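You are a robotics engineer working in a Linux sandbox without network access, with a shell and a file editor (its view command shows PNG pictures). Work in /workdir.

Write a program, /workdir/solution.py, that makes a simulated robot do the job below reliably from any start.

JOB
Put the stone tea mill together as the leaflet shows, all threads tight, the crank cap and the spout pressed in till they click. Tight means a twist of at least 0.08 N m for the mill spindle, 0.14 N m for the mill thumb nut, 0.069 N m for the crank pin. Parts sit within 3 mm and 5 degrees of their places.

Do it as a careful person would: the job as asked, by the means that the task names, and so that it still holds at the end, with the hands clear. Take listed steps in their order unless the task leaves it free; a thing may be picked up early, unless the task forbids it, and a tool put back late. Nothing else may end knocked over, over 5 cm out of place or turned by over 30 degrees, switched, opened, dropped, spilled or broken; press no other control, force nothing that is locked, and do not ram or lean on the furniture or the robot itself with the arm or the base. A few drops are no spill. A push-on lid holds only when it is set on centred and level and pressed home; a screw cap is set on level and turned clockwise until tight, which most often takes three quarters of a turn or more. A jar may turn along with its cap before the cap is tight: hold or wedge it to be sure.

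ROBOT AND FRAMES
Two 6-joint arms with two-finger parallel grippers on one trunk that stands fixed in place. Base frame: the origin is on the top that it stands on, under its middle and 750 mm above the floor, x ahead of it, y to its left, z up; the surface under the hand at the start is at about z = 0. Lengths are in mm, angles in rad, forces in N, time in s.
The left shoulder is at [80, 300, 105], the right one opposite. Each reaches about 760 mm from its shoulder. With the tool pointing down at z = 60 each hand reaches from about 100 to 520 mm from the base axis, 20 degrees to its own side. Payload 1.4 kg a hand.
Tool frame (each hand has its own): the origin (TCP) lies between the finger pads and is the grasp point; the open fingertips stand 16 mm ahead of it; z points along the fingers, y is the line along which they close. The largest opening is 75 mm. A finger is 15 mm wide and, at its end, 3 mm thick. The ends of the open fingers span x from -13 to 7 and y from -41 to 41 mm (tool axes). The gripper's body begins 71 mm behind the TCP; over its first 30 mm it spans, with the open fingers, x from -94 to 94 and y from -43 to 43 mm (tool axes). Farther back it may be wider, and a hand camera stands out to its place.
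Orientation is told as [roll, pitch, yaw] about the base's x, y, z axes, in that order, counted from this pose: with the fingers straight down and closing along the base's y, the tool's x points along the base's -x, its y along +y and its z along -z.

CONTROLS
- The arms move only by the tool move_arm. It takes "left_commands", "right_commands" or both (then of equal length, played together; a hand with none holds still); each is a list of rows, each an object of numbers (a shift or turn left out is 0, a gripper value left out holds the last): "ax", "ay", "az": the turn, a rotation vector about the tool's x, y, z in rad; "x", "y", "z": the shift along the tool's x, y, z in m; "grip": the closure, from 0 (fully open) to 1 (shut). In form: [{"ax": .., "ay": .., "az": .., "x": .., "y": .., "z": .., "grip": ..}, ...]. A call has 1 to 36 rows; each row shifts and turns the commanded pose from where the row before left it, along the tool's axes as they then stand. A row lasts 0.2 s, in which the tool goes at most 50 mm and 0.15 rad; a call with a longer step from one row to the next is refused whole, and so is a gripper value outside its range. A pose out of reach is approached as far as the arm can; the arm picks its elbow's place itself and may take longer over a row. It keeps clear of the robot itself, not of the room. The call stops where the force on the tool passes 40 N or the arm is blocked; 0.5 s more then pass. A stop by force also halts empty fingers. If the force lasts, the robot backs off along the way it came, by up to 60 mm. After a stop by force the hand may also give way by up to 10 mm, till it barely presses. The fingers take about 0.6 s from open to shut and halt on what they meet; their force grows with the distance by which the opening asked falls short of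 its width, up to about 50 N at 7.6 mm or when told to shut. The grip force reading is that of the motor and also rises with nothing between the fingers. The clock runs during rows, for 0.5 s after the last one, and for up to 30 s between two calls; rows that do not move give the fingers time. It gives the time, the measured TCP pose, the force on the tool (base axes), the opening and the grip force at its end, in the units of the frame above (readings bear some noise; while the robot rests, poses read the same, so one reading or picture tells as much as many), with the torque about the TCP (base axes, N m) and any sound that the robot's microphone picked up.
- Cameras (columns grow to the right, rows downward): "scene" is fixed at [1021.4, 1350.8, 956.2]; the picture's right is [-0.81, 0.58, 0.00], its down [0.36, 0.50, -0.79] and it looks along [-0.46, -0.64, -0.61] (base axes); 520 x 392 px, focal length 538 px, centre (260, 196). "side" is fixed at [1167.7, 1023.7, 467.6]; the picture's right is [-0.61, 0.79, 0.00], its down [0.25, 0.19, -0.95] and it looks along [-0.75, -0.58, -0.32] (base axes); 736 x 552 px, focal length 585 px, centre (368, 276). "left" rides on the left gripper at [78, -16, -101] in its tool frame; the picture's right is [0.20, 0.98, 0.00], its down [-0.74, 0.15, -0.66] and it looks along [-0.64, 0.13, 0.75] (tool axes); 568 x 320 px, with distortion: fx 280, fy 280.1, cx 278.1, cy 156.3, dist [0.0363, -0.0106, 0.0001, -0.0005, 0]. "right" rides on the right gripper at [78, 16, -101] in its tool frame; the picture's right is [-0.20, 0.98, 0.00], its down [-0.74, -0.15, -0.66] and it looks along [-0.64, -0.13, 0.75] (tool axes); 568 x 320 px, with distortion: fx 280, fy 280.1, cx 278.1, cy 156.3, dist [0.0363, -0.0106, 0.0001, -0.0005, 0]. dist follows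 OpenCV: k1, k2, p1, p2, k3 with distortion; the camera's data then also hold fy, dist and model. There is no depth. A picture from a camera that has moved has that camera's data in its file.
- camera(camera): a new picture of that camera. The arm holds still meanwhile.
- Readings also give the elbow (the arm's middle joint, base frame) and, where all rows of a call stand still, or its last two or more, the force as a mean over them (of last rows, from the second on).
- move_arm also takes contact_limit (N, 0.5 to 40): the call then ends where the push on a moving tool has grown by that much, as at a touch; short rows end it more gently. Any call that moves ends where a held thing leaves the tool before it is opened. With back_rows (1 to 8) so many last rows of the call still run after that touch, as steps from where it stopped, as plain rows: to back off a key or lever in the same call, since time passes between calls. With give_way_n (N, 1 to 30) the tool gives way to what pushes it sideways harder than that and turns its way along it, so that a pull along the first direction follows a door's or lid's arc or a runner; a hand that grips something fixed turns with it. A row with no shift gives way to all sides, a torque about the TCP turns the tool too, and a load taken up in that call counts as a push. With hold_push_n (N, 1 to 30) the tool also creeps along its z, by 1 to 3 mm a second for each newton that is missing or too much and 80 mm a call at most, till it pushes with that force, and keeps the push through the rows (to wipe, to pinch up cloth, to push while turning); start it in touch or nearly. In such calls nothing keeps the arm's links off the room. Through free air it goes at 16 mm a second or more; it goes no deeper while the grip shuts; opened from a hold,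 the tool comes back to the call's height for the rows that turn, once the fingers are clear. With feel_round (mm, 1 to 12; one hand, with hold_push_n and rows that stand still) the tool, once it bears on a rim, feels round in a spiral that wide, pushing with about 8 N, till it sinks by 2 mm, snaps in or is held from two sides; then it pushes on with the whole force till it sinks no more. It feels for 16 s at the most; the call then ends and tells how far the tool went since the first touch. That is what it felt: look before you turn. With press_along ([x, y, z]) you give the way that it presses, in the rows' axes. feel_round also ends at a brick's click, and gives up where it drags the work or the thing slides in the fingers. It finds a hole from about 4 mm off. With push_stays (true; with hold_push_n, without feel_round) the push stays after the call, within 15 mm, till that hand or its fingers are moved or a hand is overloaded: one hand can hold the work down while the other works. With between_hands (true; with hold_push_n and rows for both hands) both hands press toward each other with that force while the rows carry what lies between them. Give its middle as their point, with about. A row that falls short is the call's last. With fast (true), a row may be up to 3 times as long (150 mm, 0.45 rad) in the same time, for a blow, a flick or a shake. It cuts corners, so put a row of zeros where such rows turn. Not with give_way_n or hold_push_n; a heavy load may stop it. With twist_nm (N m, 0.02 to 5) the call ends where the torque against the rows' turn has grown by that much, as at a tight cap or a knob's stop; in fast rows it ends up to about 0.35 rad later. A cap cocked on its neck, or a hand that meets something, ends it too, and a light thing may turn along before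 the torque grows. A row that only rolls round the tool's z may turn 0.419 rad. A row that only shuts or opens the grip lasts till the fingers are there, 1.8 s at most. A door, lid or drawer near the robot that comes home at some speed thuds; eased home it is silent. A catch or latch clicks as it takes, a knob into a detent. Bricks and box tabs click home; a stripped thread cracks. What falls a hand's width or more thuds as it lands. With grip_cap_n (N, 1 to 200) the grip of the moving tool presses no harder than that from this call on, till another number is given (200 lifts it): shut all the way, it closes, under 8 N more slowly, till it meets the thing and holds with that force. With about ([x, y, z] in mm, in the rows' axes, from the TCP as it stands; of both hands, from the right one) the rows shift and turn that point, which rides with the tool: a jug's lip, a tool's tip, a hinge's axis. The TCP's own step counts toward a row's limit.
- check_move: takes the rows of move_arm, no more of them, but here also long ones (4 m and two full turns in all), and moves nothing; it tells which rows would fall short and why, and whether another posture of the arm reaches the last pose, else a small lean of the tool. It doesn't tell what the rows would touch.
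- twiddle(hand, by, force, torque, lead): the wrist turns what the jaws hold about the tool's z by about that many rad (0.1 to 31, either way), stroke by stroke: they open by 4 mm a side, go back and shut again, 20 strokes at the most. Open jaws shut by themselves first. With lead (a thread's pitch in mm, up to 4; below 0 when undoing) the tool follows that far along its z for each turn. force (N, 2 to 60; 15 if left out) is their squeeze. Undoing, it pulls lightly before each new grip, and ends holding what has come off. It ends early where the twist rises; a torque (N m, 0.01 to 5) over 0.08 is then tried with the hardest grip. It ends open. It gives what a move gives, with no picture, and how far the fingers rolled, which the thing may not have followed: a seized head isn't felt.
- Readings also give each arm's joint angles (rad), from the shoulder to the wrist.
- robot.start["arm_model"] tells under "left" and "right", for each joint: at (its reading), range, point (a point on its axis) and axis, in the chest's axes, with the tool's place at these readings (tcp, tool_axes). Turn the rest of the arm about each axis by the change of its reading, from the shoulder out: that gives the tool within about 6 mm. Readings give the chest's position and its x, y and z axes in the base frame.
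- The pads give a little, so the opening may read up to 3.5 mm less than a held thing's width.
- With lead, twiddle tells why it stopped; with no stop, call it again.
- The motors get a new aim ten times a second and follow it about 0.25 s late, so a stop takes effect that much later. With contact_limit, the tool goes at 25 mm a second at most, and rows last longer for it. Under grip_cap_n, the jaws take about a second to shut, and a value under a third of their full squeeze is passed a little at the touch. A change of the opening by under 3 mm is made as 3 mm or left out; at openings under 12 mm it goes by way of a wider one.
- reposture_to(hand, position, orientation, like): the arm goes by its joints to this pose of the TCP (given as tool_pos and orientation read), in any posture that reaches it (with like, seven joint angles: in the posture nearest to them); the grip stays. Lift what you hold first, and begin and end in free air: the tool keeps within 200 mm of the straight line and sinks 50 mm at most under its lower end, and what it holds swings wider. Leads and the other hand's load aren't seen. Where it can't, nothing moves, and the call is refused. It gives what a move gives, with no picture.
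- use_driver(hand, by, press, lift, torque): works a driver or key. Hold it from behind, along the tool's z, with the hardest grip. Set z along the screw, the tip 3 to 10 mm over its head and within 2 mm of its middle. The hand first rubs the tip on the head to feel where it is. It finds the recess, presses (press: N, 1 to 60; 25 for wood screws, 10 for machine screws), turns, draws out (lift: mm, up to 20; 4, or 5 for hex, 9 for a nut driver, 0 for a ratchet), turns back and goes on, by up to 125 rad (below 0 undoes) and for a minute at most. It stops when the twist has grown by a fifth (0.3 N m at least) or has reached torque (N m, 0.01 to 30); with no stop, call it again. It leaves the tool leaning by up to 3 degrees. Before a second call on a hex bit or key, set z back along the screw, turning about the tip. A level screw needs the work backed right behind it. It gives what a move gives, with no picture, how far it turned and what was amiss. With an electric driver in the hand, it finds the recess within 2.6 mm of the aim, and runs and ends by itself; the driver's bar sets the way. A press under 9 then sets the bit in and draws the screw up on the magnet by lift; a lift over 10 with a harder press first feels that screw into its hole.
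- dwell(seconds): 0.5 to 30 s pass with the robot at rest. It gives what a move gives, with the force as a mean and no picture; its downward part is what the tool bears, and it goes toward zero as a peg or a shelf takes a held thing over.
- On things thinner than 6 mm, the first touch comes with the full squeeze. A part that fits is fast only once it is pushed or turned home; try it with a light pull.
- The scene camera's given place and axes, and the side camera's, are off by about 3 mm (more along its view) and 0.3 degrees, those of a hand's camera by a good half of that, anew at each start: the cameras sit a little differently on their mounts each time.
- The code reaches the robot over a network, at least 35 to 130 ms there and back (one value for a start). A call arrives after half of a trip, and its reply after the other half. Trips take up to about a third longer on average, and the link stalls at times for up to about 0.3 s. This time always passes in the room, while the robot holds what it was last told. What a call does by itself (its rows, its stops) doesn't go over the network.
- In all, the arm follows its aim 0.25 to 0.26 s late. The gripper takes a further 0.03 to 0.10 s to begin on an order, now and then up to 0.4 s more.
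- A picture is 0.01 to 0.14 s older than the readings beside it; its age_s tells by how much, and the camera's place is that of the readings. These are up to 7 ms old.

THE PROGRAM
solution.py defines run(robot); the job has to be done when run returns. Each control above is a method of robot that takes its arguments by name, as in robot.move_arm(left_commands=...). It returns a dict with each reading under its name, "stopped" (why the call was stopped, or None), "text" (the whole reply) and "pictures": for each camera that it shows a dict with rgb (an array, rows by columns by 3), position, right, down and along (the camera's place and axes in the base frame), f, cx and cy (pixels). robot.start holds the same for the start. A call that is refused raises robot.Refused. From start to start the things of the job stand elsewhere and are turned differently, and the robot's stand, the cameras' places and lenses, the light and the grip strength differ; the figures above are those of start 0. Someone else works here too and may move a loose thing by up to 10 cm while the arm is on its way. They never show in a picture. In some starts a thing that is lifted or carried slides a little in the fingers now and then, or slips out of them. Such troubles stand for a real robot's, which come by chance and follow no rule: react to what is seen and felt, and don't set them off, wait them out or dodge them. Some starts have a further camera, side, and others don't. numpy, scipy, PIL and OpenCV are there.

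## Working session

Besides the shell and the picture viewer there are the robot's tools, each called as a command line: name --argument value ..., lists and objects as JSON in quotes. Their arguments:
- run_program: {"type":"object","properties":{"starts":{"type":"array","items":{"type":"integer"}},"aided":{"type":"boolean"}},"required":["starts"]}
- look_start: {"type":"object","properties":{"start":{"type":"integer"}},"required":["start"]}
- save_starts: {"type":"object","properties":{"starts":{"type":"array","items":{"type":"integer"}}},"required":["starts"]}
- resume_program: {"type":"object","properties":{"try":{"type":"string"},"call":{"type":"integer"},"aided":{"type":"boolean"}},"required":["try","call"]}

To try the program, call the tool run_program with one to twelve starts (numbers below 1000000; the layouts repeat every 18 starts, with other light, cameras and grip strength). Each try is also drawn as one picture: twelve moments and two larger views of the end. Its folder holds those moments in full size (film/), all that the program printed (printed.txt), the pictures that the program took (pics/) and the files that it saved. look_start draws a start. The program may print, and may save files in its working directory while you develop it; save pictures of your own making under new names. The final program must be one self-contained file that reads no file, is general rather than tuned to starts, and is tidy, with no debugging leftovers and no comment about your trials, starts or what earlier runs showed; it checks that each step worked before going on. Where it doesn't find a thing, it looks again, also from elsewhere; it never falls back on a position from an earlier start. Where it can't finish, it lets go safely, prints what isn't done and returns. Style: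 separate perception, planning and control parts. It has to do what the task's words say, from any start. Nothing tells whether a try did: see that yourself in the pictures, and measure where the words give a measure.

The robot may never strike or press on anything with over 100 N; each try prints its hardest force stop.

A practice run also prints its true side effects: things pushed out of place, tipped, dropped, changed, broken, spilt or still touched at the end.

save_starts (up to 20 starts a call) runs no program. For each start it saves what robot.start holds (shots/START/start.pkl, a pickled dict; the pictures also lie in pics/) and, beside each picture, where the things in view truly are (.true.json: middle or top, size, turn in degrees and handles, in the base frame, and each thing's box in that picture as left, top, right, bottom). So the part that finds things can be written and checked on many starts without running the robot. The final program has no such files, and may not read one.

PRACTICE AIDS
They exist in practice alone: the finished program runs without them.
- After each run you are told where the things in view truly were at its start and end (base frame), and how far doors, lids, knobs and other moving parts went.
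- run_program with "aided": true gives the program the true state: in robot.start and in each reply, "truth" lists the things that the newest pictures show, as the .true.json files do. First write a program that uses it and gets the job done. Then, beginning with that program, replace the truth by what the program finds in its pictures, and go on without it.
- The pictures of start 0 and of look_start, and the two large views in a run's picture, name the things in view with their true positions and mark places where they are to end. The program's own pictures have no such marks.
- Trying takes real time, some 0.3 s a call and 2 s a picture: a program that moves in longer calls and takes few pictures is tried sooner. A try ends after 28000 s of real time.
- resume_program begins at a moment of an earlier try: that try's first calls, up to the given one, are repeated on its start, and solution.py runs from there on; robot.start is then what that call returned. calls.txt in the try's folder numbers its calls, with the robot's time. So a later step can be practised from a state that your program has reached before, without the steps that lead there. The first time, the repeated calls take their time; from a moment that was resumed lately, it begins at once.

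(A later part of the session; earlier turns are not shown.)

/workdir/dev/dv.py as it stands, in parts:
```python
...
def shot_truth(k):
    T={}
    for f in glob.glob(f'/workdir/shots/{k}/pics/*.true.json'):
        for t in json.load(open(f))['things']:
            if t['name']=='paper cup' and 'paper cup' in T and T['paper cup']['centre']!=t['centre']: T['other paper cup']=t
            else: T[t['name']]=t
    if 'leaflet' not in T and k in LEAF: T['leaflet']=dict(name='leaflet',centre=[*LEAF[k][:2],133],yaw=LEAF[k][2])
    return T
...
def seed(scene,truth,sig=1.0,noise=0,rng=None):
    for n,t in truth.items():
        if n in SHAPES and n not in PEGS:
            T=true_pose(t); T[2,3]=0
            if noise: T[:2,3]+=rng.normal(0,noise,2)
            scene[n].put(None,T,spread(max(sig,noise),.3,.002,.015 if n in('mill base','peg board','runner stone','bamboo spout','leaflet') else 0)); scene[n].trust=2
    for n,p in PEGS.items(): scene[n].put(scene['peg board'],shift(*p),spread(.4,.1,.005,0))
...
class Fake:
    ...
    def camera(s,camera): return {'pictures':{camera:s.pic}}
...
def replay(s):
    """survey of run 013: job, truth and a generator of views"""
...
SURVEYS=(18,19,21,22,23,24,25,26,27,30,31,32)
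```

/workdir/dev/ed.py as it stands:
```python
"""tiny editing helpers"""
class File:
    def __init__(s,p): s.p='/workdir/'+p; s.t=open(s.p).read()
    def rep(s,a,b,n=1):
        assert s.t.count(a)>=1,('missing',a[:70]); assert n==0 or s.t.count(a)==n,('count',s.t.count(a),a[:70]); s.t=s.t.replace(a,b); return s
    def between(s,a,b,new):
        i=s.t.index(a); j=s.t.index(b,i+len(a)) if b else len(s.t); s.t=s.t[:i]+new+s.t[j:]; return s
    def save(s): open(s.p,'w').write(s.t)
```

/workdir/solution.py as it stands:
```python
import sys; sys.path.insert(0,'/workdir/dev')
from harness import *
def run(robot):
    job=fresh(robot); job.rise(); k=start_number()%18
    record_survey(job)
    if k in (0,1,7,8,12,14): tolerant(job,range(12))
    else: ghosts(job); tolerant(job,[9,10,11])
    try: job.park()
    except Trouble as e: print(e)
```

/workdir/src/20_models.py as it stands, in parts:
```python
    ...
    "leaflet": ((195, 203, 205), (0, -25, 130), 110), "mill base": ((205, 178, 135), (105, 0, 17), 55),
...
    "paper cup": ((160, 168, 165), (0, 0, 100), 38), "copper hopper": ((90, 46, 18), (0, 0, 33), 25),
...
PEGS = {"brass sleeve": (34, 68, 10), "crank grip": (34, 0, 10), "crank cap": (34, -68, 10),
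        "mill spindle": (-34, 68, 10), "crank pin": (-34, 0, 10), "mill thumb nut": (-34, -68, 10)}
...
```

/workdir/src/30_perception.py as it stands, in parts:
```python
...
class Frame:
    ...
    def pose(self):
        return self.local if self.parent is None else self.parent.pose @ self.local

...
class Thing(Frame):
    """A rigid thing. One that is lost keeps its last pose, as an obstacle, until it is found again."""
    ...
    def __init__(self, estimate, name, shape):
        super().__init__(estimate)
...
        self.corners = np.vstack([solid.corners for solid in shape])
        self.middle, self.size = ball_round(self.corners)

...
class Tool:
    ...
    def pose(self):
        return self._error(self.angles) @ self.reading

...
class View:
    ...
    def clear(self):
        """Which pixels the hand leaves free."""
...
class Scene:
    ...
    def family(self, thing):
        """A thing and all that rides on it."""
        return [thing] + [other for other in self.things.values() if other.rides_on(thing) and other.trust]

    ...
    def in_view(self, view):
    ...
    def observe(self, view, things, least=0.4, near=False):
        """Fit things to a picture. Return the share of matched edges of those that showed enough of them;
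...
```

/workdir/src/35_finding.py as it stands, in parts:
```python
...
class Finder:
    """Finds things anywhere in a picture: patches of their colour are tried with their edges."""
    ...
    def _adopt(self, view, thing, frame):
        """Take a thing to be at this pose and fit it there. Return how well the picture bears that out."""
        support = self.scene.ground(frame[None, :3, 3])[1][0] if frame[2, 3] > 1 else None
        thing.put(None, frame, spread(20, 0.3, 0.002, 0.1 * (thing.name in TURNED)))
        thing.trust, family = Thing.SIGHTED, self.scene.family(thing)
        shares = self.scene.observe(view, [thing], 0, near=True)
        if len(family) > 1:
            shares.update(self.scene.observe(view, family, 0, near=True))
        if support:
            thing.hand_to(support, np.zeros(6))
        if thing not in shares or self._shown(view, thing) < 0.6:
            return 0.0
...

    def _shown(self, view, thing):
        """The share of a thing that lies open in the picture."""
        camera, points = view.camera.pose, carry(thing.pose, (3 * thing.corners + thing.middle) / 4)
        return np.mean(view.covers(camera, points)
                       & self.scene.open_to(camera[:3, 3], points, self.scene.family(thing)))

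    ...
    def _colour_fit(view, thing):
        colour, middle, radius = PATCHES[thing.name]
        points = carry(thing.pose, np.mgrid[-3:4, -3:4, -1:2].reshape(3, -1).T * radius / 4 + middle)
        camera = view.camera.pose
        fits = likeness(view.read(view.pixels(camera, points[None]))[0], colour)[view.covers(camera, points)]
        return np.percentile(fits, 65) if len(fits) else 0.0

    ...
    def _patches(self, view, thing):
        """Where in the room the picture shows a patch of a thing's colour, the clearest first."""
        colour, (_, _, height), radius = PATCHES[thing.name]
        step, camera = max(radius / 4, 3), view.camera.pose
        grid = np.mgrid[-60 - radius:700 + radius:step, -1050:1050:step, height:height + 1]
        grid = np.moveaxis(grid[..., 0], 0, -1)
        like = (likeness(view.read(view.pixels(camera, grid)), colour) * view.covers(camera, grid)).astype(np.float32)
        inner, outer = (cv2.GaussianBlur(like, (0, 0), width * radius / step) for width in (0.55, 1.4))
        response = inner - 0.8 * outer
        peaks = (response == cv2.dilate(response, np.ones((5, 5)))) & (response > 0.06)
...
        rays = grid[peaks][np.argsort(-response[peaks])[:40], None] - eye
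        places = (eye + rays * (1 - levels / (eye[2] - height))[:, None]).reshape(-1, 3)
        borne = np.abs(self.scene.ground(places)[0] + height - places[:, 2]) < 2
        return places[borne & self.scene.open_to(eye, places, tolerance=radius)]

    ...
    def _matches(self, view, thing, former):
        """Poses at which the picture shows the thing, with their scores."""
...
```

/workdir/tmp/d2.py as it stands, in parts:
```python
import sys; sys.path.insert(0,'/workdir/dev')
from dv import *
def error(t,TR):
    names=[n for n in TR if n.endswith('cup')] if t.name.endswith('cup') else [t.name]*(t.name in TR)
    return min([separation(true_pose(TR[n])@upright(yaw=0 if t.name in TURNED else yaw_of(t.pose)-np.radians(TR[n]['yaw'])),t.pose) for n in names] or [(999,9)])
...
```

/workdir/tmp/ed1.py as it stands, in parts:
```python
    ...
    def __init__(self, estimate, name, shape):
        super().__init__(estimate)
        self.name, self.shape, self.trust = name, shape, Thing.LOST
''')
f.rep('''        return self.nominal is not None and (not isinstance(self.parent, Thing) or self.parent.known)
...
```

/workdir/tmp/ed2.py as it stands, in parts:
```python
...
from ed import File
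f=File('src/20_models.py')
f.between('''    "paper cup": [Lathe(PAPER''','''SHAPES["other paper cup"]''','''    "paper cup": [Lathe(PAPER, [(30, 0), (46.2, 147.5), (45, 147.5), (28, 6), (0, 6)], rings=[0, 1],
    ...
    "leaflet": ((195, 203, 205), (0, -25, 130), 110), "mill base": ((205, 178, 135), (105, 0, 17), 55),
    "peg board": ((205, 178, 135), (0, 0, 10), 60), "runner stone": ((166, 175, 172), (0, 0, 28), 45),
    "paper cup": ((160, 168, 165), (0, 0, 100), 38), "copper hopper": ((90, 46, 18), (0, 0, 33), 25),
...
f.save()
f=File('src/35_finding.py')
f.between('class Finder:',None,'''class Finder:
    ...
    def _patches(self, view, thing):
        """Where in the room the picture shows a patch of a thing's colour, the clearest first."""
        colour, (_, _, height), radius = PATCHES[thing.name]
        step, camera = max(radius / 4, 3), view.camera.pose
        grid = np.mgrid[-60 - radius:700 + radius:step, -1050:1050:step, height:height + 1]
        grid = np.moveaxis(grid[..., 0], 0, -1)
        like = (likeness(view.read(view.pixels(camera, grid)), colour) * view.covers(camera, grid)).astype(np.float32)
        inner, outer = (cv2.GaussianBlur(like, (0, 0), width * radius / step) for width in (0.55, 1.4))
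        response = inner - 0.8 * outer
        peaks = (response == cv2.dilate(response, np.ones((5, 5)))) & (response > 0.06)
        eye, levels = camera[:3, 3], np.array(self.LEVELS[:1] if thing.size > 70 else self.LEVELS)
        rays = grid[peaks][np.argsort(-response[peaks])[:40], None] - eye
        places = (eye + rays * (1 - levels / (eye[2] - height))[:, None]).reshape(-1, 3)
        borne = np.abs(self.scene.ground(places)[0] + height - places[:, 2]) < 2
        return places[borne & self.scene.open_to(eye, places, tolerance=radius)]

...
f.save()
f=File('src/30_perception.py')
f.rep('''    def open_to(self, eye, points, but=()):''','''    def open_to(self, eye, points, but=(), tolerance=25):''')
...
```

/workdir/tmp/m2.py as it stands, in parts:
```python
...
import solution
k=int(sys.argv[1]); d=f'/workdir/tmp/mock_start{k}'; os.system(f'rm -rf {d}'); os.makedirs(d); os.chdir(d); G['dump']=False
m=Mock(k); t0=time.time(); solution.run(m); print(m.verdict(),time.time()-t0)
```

```bash
cd /workdir && cat > tmp/ed3.py <<'E'
import sys; sys.path.insert(0,'/workdir/dev')
from ed import File
f=File('src/20_models.py')
f.rep('''"runner stone": ((166, 175, 172), (0, 0, 28), 45)''','''"runner stone": ((165, 148, 80), (0, 0, 44), 19)''')
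f.save()
f=File('src/35_finding.py')
f.rep('''        eye, levels = camera[:3, 3], np.array(self.LEVELS[:1] if thing.size > 70 else self.LEVELS)
''','''        eye, levels = camera[:3, 3], np.array(self.LEVELS if thing.handled else [0])
''')
f.rep('''        if thing not in shares or self._shown(view, thing) < 0.6:
            return 0.0
        self.last = (shares[thing], np.mean(list(shares.values())), self._colour_fit(view, thing))
        return (shares[thing] + np.mean(list(shares.values()))) / 2 * self._colour_fit(view, thing) ** 0.4
''','''        if thing not in shares or self._shown(view, thing) < 0.6:
            return 0.0
        riders = np.mean([shares.get(rider, 0.3) for rider in family[1:] or family])
        self.last = (shares[thing], riders, self._colour_fit(view, thing))
        return (shares[thing] + riders) / 2 * self._colour_fit(view, thing) ** 0.4
''')
f.save()
f=File('src/30_perception.py')
f.rep('''        self.name, self.shape, self.trust = name, shape, Thing.LOST
''','''        self.name, self.shape, self.trust, self.handled = name, shape, Thing.LOST, False
''')
f.save()
E
python3 tmp/ed3.py && ./build.sh && cat > tmp/d3.py <<'E'
import sys; sys.path.insert(0,'/workdir/dev'); sys.path.insert(0,'/workdir/tmp')
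from dv import *
from d2 import error
# per thing: was it matched where it is shown, with which parts of the score; and the best false score
_adopt=Finder._adopt; REC=[]
def adopt(F,v,t,fr):
    F.last=(0,0,0); s=_adopt(F,v,t,fr); e=error(t,TR); REC.append((e[0]<25 and e[1]<.15,s,F.last,e)); return s
Finder._adopt=adopt
names=sys.argv[1].split(','); out={n:[] for n in names}
for s in map(int,sys.argv[2:]) if sys.argv[2:] else SURVEYS:
    job,truth,views=replay(s); TR=shot_truth(s%18); sc=job.scene; F=Finder(sc,[(0,0),(60,300),(60,-300)]); seed(sc,TR,1.)
    for i,(side,v) in enumerate(views):
        sc.observe(v,[t for t in sc.in_view(v) if t.name not in PEGS],.5)
        for n in names:
            t=[x for x in sc.things.values() if n in x.name][0]; shown=min(F._shown(v,x) for x in sc.family(t) if x.size>25); scale=v.focal[0]/np.linalg.norm(t.pose[:3,3]-v.camera.pose[:3,3])
            if shown<.8 and i%3: continue
            st=sc.state; t.trust=0; REC.clear(); F._matches(v,t,None); sc.state=st
            good=max([r for r in REC if r[0]],key=lambda r:r[1],default=(0,-1,(0,0,0))); bad=max([r for r in REC if not r[0]],key=lambda r:r[1],default=(0,0,0,(0,0)))
            out[n].append((s,i,shown,scale,good[1],*good[2],bad[1],bad[3][0]))
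for n,R in out.items():
    R=np.array(R)
    for label,m in(('scene',R[:,1]==0),('far',(R[:,1]>0)&(R[:,3]<.5)),('near',(R[:,1]>0)&(R[:,3]>=.5))):
        S=R[m&(R[:,2]>=.8)]; ok=S[S[:,4]>=0]
        if len(ok): print('%-7s %-5s n%-3d missed %s score%s share%s riders%s colour%s'%(n,label,len(S),[(int(a),int(b)) for a,b in S[S[:,4]<0,:2]],*[np.percentile(ok[:,k],(0,20,50)) for k in(4,5,6,7)]))
    print('   false',[(int(r[0]),int(r[1]),round(float(r[8]),2),int(r[9]),round(float(r[4]),2)) for r in R[np.argsort(-R[:,8])[:6]]])
E
export OMP_NUM_THREADS=1; python3 tmp/d3.py runner,hopper,bowl,sieve,lid > tmp/o1.txt 2>&1 & python3 tmp/d3.py spout,peg,leaflet,base > tmp/o2.txt 2>&1; wait; cat tmp/o1.txt tmp/o2.txt
```

```text
runner  scene n12  missed [(22, 0), (23, 0), (27, 0)] score[0.6  0.64 0.7 ] share[0.72 0.84 0.91] riders[0.75 0.8  0.92] colour[0.34 0.45 0.56]
runner  far   n10  missed [(23, 3)] score[0.62 0.68 0.72] share[0.61 0.74 0.81] riders[0.68 0.79 0.84] colour[0.5  0.6  0.77]
runner  near  n5   missed [(25, 10), (26, 3)] score[0.35 0.54 0.82] share[0.78 0.83 0.89] riders[0.7  0.78 0.9 ] colour[0.16 0.37 0.68]
   false [(22, 7, 0.66, 1, 0.82), (31, 0, 0.58, 1, 0.7), (31, 2, 0.58, 0, 0.67), (26, 0, 0.57, 0, 0.74), (26, 3, 0.57, 0, -1.0), (31, 6, 0.55, 0, 0.82)]
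hopper  scene n12  missed [] score[0.31 0.42 0.5 ] share[0.7  0.78 0.84] riders[0.7  0.78 0.84] colour[0.1  0.16 0.28]
hopper  far   n15  missed [] score[0.29 0.45 0.52] share[0.44 0.66 0.83] riders[0.44 0.66 0.83] colour[0.22 0.31 0.38]
hopper  near  n13  missed [(31, 5)] score[0.5  0.54 0.6 ] share[0.93 0.96 0.99] riders[0.93 0.96 0.99] colour[0.18 0.23 0.3 ]
   false [(22, 0, 0.31, 58, 0.68), (27, 0, 0.3, 790, 0.73), (18, 0, 0.28, 740, 0.55), (32, 0, 0.25, 1539, 0.47), (26, 0, 0.25, 323, 0.38), (25, 0, 0.25, 1513, 0.43)]
bowl    scene n12  missed [(26, 0), (30, 0)] score[0.57 0.6  0.68] share[0.62 0.66 0.71] riders[0.62 0.66 0.71] colour[0.65 0.84 0.91]
bowl    far   n15  missed [] score[0.51 0.77 0.84] share[0.56 0.83 0.88] riders[0.56 0.83 0.88] colour[0.74 0.84 0.9 ]
bowl    near  n10  missed [] score[0.75 0.78 0.84] share[0.77 0.88 0.93] riders[0.77 0.88 0.93] colour[0.62 0.73 0.91]
   false [(21, 0, 0.59, 827, 0.71), (19, 0, 0.57, 272, 0.67), (24, 0, 0.52, 626, 0.61), (32, 0, 0.49, 817, 0.72), (22, 0, 0.49, 465, 0.69), (31, 0, 0.48, 724, 0.85)]
sieve   scene n12  missed [(26, 0)] score[0.44 0.56 0.7 ] share[0.44 0.64 0.72] riders[0.44 0.64 0.72] colour[0.71 0.81 0.87]
sieve   far   n10  missed [] score[0.65 0.68 0.82] share[0.69 0.73 0.86] riders[0.69 0.73 0.86] colour[0.68 0.83 0.9 ]
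sieve   near  n11  missed [] score[0.75 0.86 0.9 ] share[0.89 0.91 0.95] riders[0.89 0.91 0.95] colour[0.63 0.75 0.93]
   false [(32, 0, 0.85, 1146, 0.7), (21, 0, 0.69, 833, 0.84), (27, 0, 0.65, 793, 0.7), (22, 0, 0.65, 344, 0.74), (24, 0, 0.62, 850, 0.68), (25, 0, 0.58, 543, 0.71)]
lid     scene n12  missed [] score[0.74 0.81 0.84] share[0.77 0.84 0.87] riders[0.77 0.84 0.87] colour[0.86 0.87 0.91]
lid     far   n15  missed [] score[0.68 0.77 0.82] share[0.76 0.81 0.87] riders[0.76 0.81 0.87] colour[0.66 0.82 0.88]
lid     near  n11  missed [] score[0.72 0.74 0.8 ] share[0.73 0.76 0.82] riders[0.73 0.76 0.82] colour[0.81 0.89 0.92]
   false [(18, 0, 0.0, 0, 0.96), (18, 3, 0.0, 0, 0.91), (18, 6, 0.0, 0, -1.0), (18, 9, 0.0, 0, -1.0), (19, 0, 0.0, 0, 0.96), (19, 2, 0.0, 0, 0.83)]
spout   scene n12  missed [] score[0.54 0.61 0.69] share[0.56 0.66 0.78] riders[0.56 0.66 0.78] colour[0.6  0.72 0.8 ]
spout   far   n16  missed [(23, 7), (25, 6), (30, 5), (32, 5)] score[0.48 0.67 0.73] share[0.49 0.73 0.84] riders[0.49 0.73 0.84] colour[0.49 0.57 0.83]
spout   near  n10  missed [] score[0.72 0.75 0.85] share[0.76 0.81 0.89] riders[0.76 0.81 0.89] colour[0.68 0.83 0.91]
   false [(19, 1, 0.84, 0, 0.89), (19, 5, 0.81, 0, 0.81), (25, 9, 0.75, 0, 0.89), (27, 0, 0.7, 0, 0.72), (26, 5, 0.7, 0, 0.8), (18, 3, 0.69, 0, 0.89)]
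peg     scene n7   missed [(31, 0)] score[0.8  0.81 0.89] share[1. 1. 1.] riders[0.84 0.87 0.88] colour[0.66 0.71 0.88]
peg     far   n4   missed [] score[0.78 0.82 0.87] share[1. 1. 1.] riders[0.81 0.82 0.85] colour[0.69 0.77 0.84]
peg     near  n5   missed [] score[0.84 0.88 0.89] share[1. 1. 1.] riders[0.8  0.82 0.83] colour[0.83 0.87 0.9 ]
   false [(22, 0, 0.76, 0, 0.91), (26, 0, 0.74, 0, 0.94), (25, 0, 0.72, 0, 0.88), (27, 3, 0.71, 0, 0.89), (32, 0, 0.7, 0, 0.93), (32, 9, 0.7, 0, 0.89)]
leaflet scene n8   missed [(23, 0), (24, 0), (31, 0)] score[0.89 0.93 0.96] share[0.93 0.96 0.98] riders[0.93 0.96 0.98] colour[0.89 0.89 0.95]
   false [(30, 0, 0.92, 162, 0.9), (31, 0, 0.65, 197, -1.0), (26, 0, 0.6, 835, 0.94), (30, 3, 0.55, 684, -1.0), (25, 3, 0.54, 174, 0.96), (21, 0, 0.5, 438, 0.96)]
base    scene n12  missed [] score[0.44 0.83 0.88] share[0.63 0.92 0.94] riders[0.63 0.92 0.94] colour[0.4  0.73 0.86]
base    far   n4   missed [(23, 7)] score[0.36 0.38 0.4 ] share[0.88 0.9  0.92] riders[0.88 0.9  0.92] colour[0.11 0.11 0.12]
base    near  n8   missed [] score[0.41 0.73 0.87] share[0.93 0.94 0.96] riders[0.93 0.94 0.96] colour[0.12 0.52 0.79]
   false [(32, 3, 0.68, 0, 0.9), (26, 9, 0.67, 0, 0.89), (30, 8, 0.67, 0, 0.87), (25, 10, 0.65, 0, 0.86), (22, 3, 0.63, 0, 0.93), (24, 3, 0.6, 0, 0.64)]
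```

```bash
cd /workdir && wc -l src/*.py dev/*.py && cat build.sh
```

```text
    23 src/00_head.py
   203 src/10_geometry.py
   128 src/20_models.py
    59 src/25_kinematics.py
   500 src/30_perception.py
   165 src/35_finding.py
   357 src/40_planning.py
   136 src/50_control.py
   269 src/60_job.py
    70 dev/dv.py
     8 dev/ed.py
    67 dev/ex.py
   133 dev/geo.py
   166 dev/geo2.py
   125 dev/harness.py
    39 dev/kin.py
  1856 dev/lib.py
    10 dev/millmodel.py
   102 dev/mock.py
    69 dev/multi.py
    30 dev/partmodel.py
    34 dev/refine.py
    16 dev/sheet.py
    81 dev/xp.py
  4646 total
#!/bin/bash
# joins src/ into lib.py (for experiments) ; with "final" also into solution.py
cd /workdir
python3 - "$@" <<'P'
import glob,sys
text='\n\n\n'.join(open(f).read().strip('\n') for f in sorted(glob.glob('src/*.py')))+'\n'
open('dev/lib.py','w').write(text)
if 'final' in sys.argv: open('solution.py','w').write(text)
P
```

```bash
cd /workdir && cat src/00_head.py src/10_geometry.py src/20_models.py
```

```text
"""Assemble the stone tea mill in the leaflet's order.

Perception fits edge models of the parts to the pictures and keeps one Kalman estimate of all poses and
of the arms' own errors. Planning picks an arm, a lean and a clear path for each step. Control moves,
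feels and checks. Lengths are in mm, angles in rad, forces in N.
"""
import itertools
import re
from dataclasses import dataclass
from functools import cached_property, partial

import cv2
import numpy as np
from scipy.spatial import ConvexHull
from scipy.spatial.transform import Rotation

UP = np.array([0.0, 0.0, 1.0])
DOWN = np.diag([-1.0, 1.0, -1.0])
DEG = np.pi / 180


class Trouble(Exception):
    """A step did not go as it should."""
# ======================================================================================================
# Geometry
# ======================================================================================================

def turn(vector):
    return Rotation.from_rotvec(np.asarray(vector, float)).as_matrix()


def turn_vector(matrix):
    return Rotation.from_matrix(matrix).as_rotvec()


def pose(axes=None, place=(0, 0, 0)):
    result = np.eye(4)
    result[:3, 3] = place
    if axes is not None:
        result[:3, :3] = axes
    return result


def shift(x=0.0, y=0.0, z=0.0):
    return pose(None, (x, y, z))


def upright(x=0.0, y=0.0, z=0.0, yaw=0.0):
    return pose(turn(UP * yaw), (x, y, z))


def nudge(twist):
    return pose(turn(twist[3:]), twist[:3])


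def inverse(frame):
    return pose(frame[:3, :3].T, -frame[:3, :3].T @ frame[:3, 3])


def carry(frame, points):
    return np.asarray(points, float) @ frame[:3, :3].T + frame[:3, 3]


def adjoint(frame):
    """The matrix that takes a twist (shift, turn) in this frame to one about the base's origin."""
    axes = frame[:3, :3]
    return np.block([[axes, np.cross(frame[:3, 3], axes.T).T], [np.zeros((3, 3)), axes]])


def blend(start, end, share):
    axes = turn(share * turn_vector(end[:3, :3] @ start[:3, :3].T)) @ start[:3, :3]
    return pose(axes, start[:3, 3] + share * (end[:3, 3] - start[:3, 3]))


def separation(start, end):
    """The distance and the angle between two poses."""
    return (np.linalg.norm(end[:3, 3] - start[:3, 3]),
            np.linalg.norm(turn_vector(start[:3, :3].T @ end[:3, :3])))


def straight(start, end, step=30.0, angle=0.12):
    """Poses along the straight way from start (left out) to end."""
    length, swing = separation(start, end)
    count = int(max(1, np.ceil(length / step), np.ceil(swing / angle)))
    return [blend(start, end, k / count) for k in range(1, count + 1)]


def yaw_of(frame):
    return np.arctan2(frame[1, 0] - frame[0, 1], frame[0, 0] + frame[1, 1])


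def tilt_of(frame):
    return np.arccos(np.clip(frame[2, 2], -1, 1))


def wrap(angle):
    return (angle + np.pi) % (2 * np.pi) - np.pi


def unit(vectors):
    return vectors / (np.linalg.norm(vectors, axis=-1, keepdims=True) + 1e-12)


def line_points(start, end, step):
    """Points spread along a line, with its direction at each."""
    count = max(1, int(np.linalg.norm(end - start) / step + 0.37))
    shares = (np.arange(count) + 0.5) / count
    return start + shares[:, None] * (end - start), np.tile(unit(end - start), (count, 1))


def ball_round(points):
    """The middle and the radius of a ball that holds the points."""
    middle = (points.min(0) + points.max(0)) / 2
    return middle, np.linalg.norm(points - middle, axis=1).max()


class Lathe:
    """A turned solid, given by its (radius, height) profile from the foot up the outside.

    rings and sides pick the profile's corners and stretches that show as edges, tints overrides the colour
    of single stretches, and gap leaves out the rings' sector around +x.
    """

    def __init__(self, colour, profile, rings=None, sides=None, at=(0, 0), gap=0.0, tints=None, shiny=False):
        self.profile = np.array(profile, float)
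        self.at = np.array([*at, 0.0])
        self.gap, self.shiny = gap, shiny
        steps = np.diff(self.profile, axis=0)
        self.rising = np.flatnonzero(steps[:, 1] > 0)
        self.rings = np.flatnonzero(self.profile[:, 0] > 0) if rings is None else rings
        self.sides = self.rising if sides is None else sides
        shade = np.where(steps[:, 1] < 0, 0.3, 0.55)
        light = shade + (1 - shade) * np.maximum(-unit(steps)[:, 0], 0)
        self.colours = light[:, None] * np.array(colour, float)
        for index, tint in (tints or {}).items():
            self.colours[index] = tint
        angles = np.arange(8) * np.pi / 4
        self.corners = np.vstack([np.c_[r * np.cos(angles), r * np.sin(angles), np.full(8, z)]
                                  for r, z in self.profile if r > 0]) + self.at
        self.middle, self.size = ball_round(self.corners)

    def curves(self, eye, step):
        """The edges as seen from eye, each as points and tangents."""
        for radius, height in self.profile[self.rings]:
            count = max(12, int(2 * np.pi * radius / step))
            angles = (np.arange(count) + 0.5) * 2 * np.pi / count - np.pi
            angles = angles[np.abs(angles) >= self.gap]
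            cos, sin = np.cos(angles), np.sin(angles)
            yield np.c_[radius * cos, radius * sin, height + 0 * cos] + self.at, np.c_[-sin, cos, 0 * cos]
        x, y, z = eye - self.at
        for index in self.sides:
            (r0, z0), (r1, z1) = self.profile[index:index + 2]
            cosine = (r0 - (r1 - r0) / (z1 - z0) * (z0 - z)) / max(np.hypot(x, y), 1e-6)
            if abs(cosine) < 0.98:
                for angle in np.arctan2(y, x) + np.arccos(cosine) * np.array([1, -1]):
                    out = np.array([np.cos(angle), np.sin(angle), 0])
                    yield line_points(self.at + r0 * out + z0 * UP, self.at + r1 * out + z1 * UP, step)

    def hit(self, eye, rays):
        """How far along each ray the surface is met, and its colour there."""
        x, y, z = eye - self.at
        rise = np.where(np.abs(rays[:, 2]) < 1e-9, 1e-9, rays[:, 2])
        flat, mixed, square = rays[:, 0] ** 2 + rays[:, 1] ** 2, x * rays[:, 0] + y * rays[:, 1], x * x + y * y
        reach = np.full((len(self.profile) - 1, len(rays)), np.inf)
        for index, ((r0, z0), (r1, z1)) in enumerate(zip(self.profile, self.profile[1:])):
            if z0 == z1:
                t = (z0 - z) / rise
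                r2 = square + t * (2 * mixed + t * flat)
                reach[index] = np.where((t > 0) & ((r2 - r0 * r0) * (r2 - r1 * r1) <= 0), t, np.inf)
                continue
            slope = (r1 - r0) / (z1 - z0)
            radius = r0 + slope * (z - z0)
            a, b = flat - (slope * rise) ** 2, mixed - radius * slope * rise
            a = np.where(np.abs(a) < 1e-9, 1e-9, a)
            disc = b * b - a * (square - radius ** 2)
            root = np.sqrt(np.maximum(disc, 0))
            for t in ((-b - root) / a, (-b + root) / a):
                height = z + t * rise
                met = (disc > 0) & (t > 0) & ((height - z0) * (height - z1) <= 0)
                reach[index] = np.where(met, np.minimum(reach[index], t), reach[index])
        return reach.min(0), self.colours[reach.argmin(0)]

    def distance(self, points):
        """How far each point lies outside the solid's envelope."""
        radial = np.hypot(points[..., 0] - self.at[0], points[..., 1] - self.at[1])
        result = np.full(radial.shape, np.inf)
        for index in self.rising:
            (r0, z0), (r1, z1) = self.profile[index:index + 2]
            out, over = radial - max(r0, r1), np.maximum(z0 - points[..., 2], points[..., 2] - z1)
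            result = np.minimum(result, np.where((out > 0) & (over > 0), np.hypot(out, over),
                                                 np.maximum(out, over)))
        return result


class Hull:
    """A convex solid, given by its corners; lines picks the pairs of them that show as edges."""

    shiny = False

    def __init__(self, colour, corners, lines=()):
        self.corners, self.lines = np.array(corners, float), lines
        self.middle, self.size = ball_round(self.corners)
        self.planes = np.unique(np.round(ConvexHull(self.corners).equations, 6), axis=0)
        self.colours = (0.55 + 0.45 * np.maximum(self.planes[:, 2], 0))[:, None] * np.array(colour, float)

    def curves(self, eye, step):
        return (line_points(self.corners[a], self.corners[b], step) for a, b in self.lines)

    def hit(self, eye, rays):
        facing = rays @ self.planes[:, :3].T
        facing = np.where(np.abs(facing) < 1e-9, 1e-9, facing)
        t = -(self.planes[:, :3] @ eye + self.planes[:, 3]) / facing
        entries = np.where(facing < 0, t, -np.inf)
        entry, leave = entries.max(1), np.where(facing > 0, t, np.inf).min(1)
        return np.where((entry < leave) & (entry > 0), entry, np.inf), self.colours[entries.argmax(1)]

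    def distance(self, points):
        return (points @ self.planes[:, :3].T + self.planes[:, 3]).max(-1)


TOP_LINES = ((4, 5), (5, 6), (6, 7), (7, 4))


def box(colour, xs, ys, zs, lines=TOP_LINES):
    outline = ((xs[0], ys[0]), (xs[1], ys[0]), (xs[1], ys[1]), (xs[0], ys[1]))
    return Hull(colour, [(x, y, z) for z in zs for x, y in outline], lines)
# ======================================================================================================
# What the things look like. Each stands on its origin; the mill's origin is under its axis, +x to the bowl.
# ======================================================================================================

STONE, WOOD, BRASS, STEEL = (165, 172, 178), (225, 180, 120), (215, 170, 55), (200, 203, 210)
COPPER, CLAY, ROSEWOOD, CHINA = (205, 105, 50), (175, 105, 90), (150, 80, 70), (205, 208, 200)
BAMBOO, BLACK, PAPER, TABLE = (200, 185, 105), (30, 30, 33), (225, 225, 220), (75, 68, 58)
SPOUT = "bamboo spout"


def spout_wall(side):
    outline = ((-32.5, 0), (32.5, 0), (32.5, 4), (13.7, 18), (-32.5, 18))
    return Hull(BAMBOO, [(x, side * y, z) for y in (8, 11) for x, z in outline],
                ((2, 3), (3, 4), (4, 0), (5, 6), (6, 7), (7, 8), (8, 9), (9, 5), (4, 9)))


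SHAPES = {
    "mill base": [
        box(WOOD, (-85, 165), (-82, 82), (0, 17.4)),
        Lathe(STONE, [(52, 17.4), (52, 56), (77.5, 62.5), (77.5, 79.6), (70.1, 79.6), (67.4, 68.2), (47.8, 68.2)],
              rings=[0, 2, 3, 4, 5, 6], sides=[0, 2], gap=0.3, tints={5: (130, 135, 140)}),
        Lathe(STONE, [(47.8, 68.2), (47.8, 100), (0, 100)], rings=[1]),
        Lathe(STEEL, [(1.85, 100), (1.85, 110.2), (0, 110.2)], rings=[1], tints={1: (225, 228, 235)}, shiny=True),
        Lathe((175, 135, 85), [(21.3, 17.45), (0, 17.45)], at=(124, 0)),
        box(STONE, (77.5, 87.7), (-13.6, 13.6), (55, 63.3), TOP_LINES[:3])],
    "peg board": [box(WOOD, (-62.3, 62.3), (-97.2, 97.2), (0, 10))],
    "mill spindle": [
        Lathe(STEEL, [(6.85, 0), (6.85, 45), (3, 45), (3, 59.3), (0, 59.3)], rings=[0, 1, 3],
              tints={0: (140, 115, 85), 2: (125, 128, 135)}, shiny=True)],
    "brass sleeve": [
        Lathe(BRASS, [(10.75, 0), (10.75, 39.8), (7.6, 39.8), (7.6, 0)], rings=[0, 1, 2],
              tints={0: (170, 105, 25), 2: (60, 30, 8)}, shiny=True)],
    "runner stone": [
        Lathe(STONE, [(48, 0), (48, 29.1), (46.3, 31.1), (21.3, 31.1)], rings=[0, 1]),
        Lathe(BRASS, [(21.3, 31.1), (21.3, 46), (16.65, 46), (16.65, 31.1), (11.3, 31.1), (11.3, 46), (8.2, 46),
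                      (8.2, 0)], rings=[0, 1, 2, 5, 6], sides=[0],
              tints={0: (130, 110, 45), 2: (40, 30, 8), 3: (40, 30, 8), 4: (60, 48, 15), 6: (40, 30, 8)})],
    "crank": [
        box(WOOD, (-93, -47), (-11.7, 11.7), (8.7, 24),
            ((4, 5), (6, 7), (7, 4), (0, 1), (2, 3), (3, 0), (0, 4), (3, 7))),
        Lathe(STEEL, [(1.9, 24), (1.9, 35), (0, 35)], rings=[1], at=(-80.6, 0), tints={1: (235, 238, 245)},
              shiny=True)],
    "mill thumb nut": [
        Lathe(BRASS, [(7, 0), (7, 4.5), (13, 4.5), (13, 16.6), (11.7, 17), (0, 17)], rings=[2, 3], sides=[2],
              tints={0: (90, 55, 10), 2: (160, 100, 20), 3: (215, 175, 60), 4: (225, 190, 70)})],
    "crank pin": [
        Lathe(STEEL, [(9, 0), (9, 12.3), (5.9, 12.3), (5.9, 56.1), (3, 56.1), (3, 65.1), (0, 65.1)],
              tints={0: (140, 115, 85), 2: (140, 115, 85), 4: (130, 115, 100)}, shiny=True)],
    "crank grip": [
        Lathe(ROSEWOOD, [(11.8, 0), (11.8, 44), (6.4, 44), (6.4, 0)], rings=[0, 1, 2], tints={2: (35, 18, 15)})],
    "crank cap": [Lathe(BLACK, [(9.8, 0), (9.8, 10.5), (8.75, 13.6), (6, 16), (0, 16)])],
    "copper hopper": [
        Lathe(COPPER, [(25.4, 0), (25.4, 14.3), (30, 30.8), (30, 50), (26.6, 50), (22.6, 0)], rings=[0, 3, 4],
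              tints={4: (55, 18, 6)})],
    "hopper lid": [
        Lathe(CLAY, [(26, 0), (26, 7), (30, 7), (30, 12.5), (8, 14.4), (8, 21), (9.8, 21), (9.8, 31), (8.3, 33.2),
                     (0, 33.2)], rings=[2, 3, 4, 7, 8], sides=[2, 4, 6])],
    "powder bowl": [
        Lathe(CHINA, [(19.3, 0), (19.3, 8), (23.5, 9), (27.3, 15.5), (29, 23), (29, 34), (25.6, 34), (25, 18), (17, 9),
                      (0, 9)], rings=[0, 2, 3, 4, 5, 6], sides=[0, 2, 3, 4],
              tints={6: (130, 132, 125), 7: (140, 142, 135), 8: (150, 152, 145)})],
    "powder sieve": [
        Lathe(STEEL, [(24, 0), (24, 6), (29, 6), (29, 18), (26.1, 18), (26.1, 9), (21, 9), (21, 3), (0, 3)],
              rings=[2, 3, 4], sides=[2], tints={0: (60, 60, 62), 2: (70, 68, 68), 4: (130, 133, 140)}, shiny=True)],
    SPOUT: [spout_wall(1), spout_wall(-1), box((165, 150, 85), (-32.5, 32.5), (-8, 8), (0, 4.3), ((5, 6), (7, 4)))],
    "paper cup": [Lathe(PAPER, [(30, 0), (46.2, 147.5), (45, 147.5), (28, 6), (0, 6)], rings=[0, 1],
                        tints={2: (165, 165, 158)})],
    "leaflet": [Hull(PAPER, [(x, y + back, z) for back in (0, 3) for x, y, z in
                             ((-210.5, -96.5, 4), (210.5, -96.5, 4), (210.5, 53, 266), (-210.5, 53, 266))],
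                     ((0, 1), (1, 2), (2, 3), (3, 0)))],
}

# The patch by which a thing is spotted: its colour in the pictures, its middle and its radius.
PATCHES = {
    "leaflet": ((195, 203, 205), (0, -25, 130), 110), "mill base": ((205, 178, 135), (105, 0, 17), 55),
    "peg board": ((205, 178, 135), (0, 0, 10), 60), "runner stone": ((165, 148, 80), (0, 0, 44), 19),
    "paper cup": ((160, 168, 165), (0, 0, 100), 38), "copper hopper": ((90, 46, 18), (0, 0, 33), 25),
    "hopper lid": ((170, 123, 109), (0, 0, 14), 25), "powder bowl": ((165, 176, 177), (0, 0, 25), 24),
    "powder sieve": ((150, 164, 176), (0, 0, 13), 24), SPOUT: ((160, 153, 110), (0, 0, 10), 11),
    "mill spindle": ((150, 138, 115), (0, 0, 25), 7), "brass sleeve": ((155, 115, 55), (0, 0, 22), 10),
    "mill thumb nut": ((205, 185, 110), (0, 0, 12), 10), "crank pin": ((160, 150, 135), (0, 0, 28), 7),
    "crank grip": ((115, 78, 60), (0, 0, 24), 11), "crank cap": ((55, 57, 60), (0, 0, 9), 8)}
SHAPES["other paper cup"], PATCHES["other paper cup"] = SHAPES["paper cup"], PATCHES["paper cup"]

BYSTANDERS = ("leaflet", "paper cup", "other paper cup")
TURNED = ("leaflet", "mill base", "peg board", "runner stone", SPOUT)
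PEGS = {"brass sleeve": (34, 68, 10), "crank grip": (34, 0, 10), "crank cap": (34, -68, 10),
        "mill spindle": (-34, 68, 10), "crank pin": (-34, 0, 10), "mill thumb nut": (-34, -68, 10)}

# A finger's sections from the tip back, in the tool's frame: z, the span in x, the thickness.
FINGER = np.array([(15.2, -4.3, 6.3, 2.4), (12, -7.7, 7.2, 2.6), (-2, -19.4, 7.1, 5.2), (-12, -26.1, 7.1, 6.9),
                   (-30, -38.7, 7.7, 13.8), (-52, -88, 7.2, 23.5), (-62, -88, 7.2, 23.5)])
FULL_GAP = 75.0


def finger_shape(gap):
    """The open fingers as their own camera sees them."""
    def section(side, z, back, front, thickness):
        return [(x, side * (gap / 2 + y), z) for x, y in ((back, 0), (front, 0), (front, thickness), (back, 1))]

    return [Hull(BLACK, section(side, *FINGER[k]) + section(side, *FINGER[k + 1]),
                 [(2, 6)] + [(0, 4)] * (k < 4) + [(0, 1), (1, 2)] * (k == 0))
            for side in (1, -1) for k in range(5)]


def hand_shape(gap, margin=1.5):
    """What the hand hides from its own camera."""
    def section(side, z, back, front, thickness):
        return [(x, side * (gap / 2 + y), z + margin) for x in (back - margin, front + margin)
                for y in (-margin, thickness + margin)]

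    return [box(BLACK, (-90, 22), (-70, 70), (-90, -61), ())] + [
        Hull(BLACK, section(side, *near) + section(side, *far))
        for side in (1, -1) for near, far in zip(FINGER[[0, 1, 3, 4, 5]], FINGER[[1, 3, 4, 5, 6]])]


def hand_spheres(gap, mount):
    """The room that a hand takes up, as rows of x, y, z and radius in the tool's frame."""
    camera = mount @ shift(z=-13)
    spheres = [(*camera[:3, 3], 15), (58, 0, -114, 12), (38, 0, -117, 12), (15, 0, -120, 16)]
    spheres += [(*carry(camera, corner), 7) for corner in itertools.product((-7.5, 7.5), repeat=3)]
    spheres += [(x, y, -80, 24) for x in (-72, -44, -14) for y in (-40, 0, 40)]
    spheres += [(-44, 0, z, 40) for z in (-115, -145)]
    for z in (15.2, 9, 2, -6, -14, -22, -30, -41, -52):
        back, front, thickness = (np.interp(-z, -FINGER[:, 0], column) for column in FINGER.T[1:])
        spheres += [(x, side * (gap / 2 + y), z, -3 * (z > 5)) for side in (1, -1) for y in (0, thickness)
                    for x in np.linspace(back, front, 2 + int((front - back) / 18))]
    return np.array(spheres, float)
```

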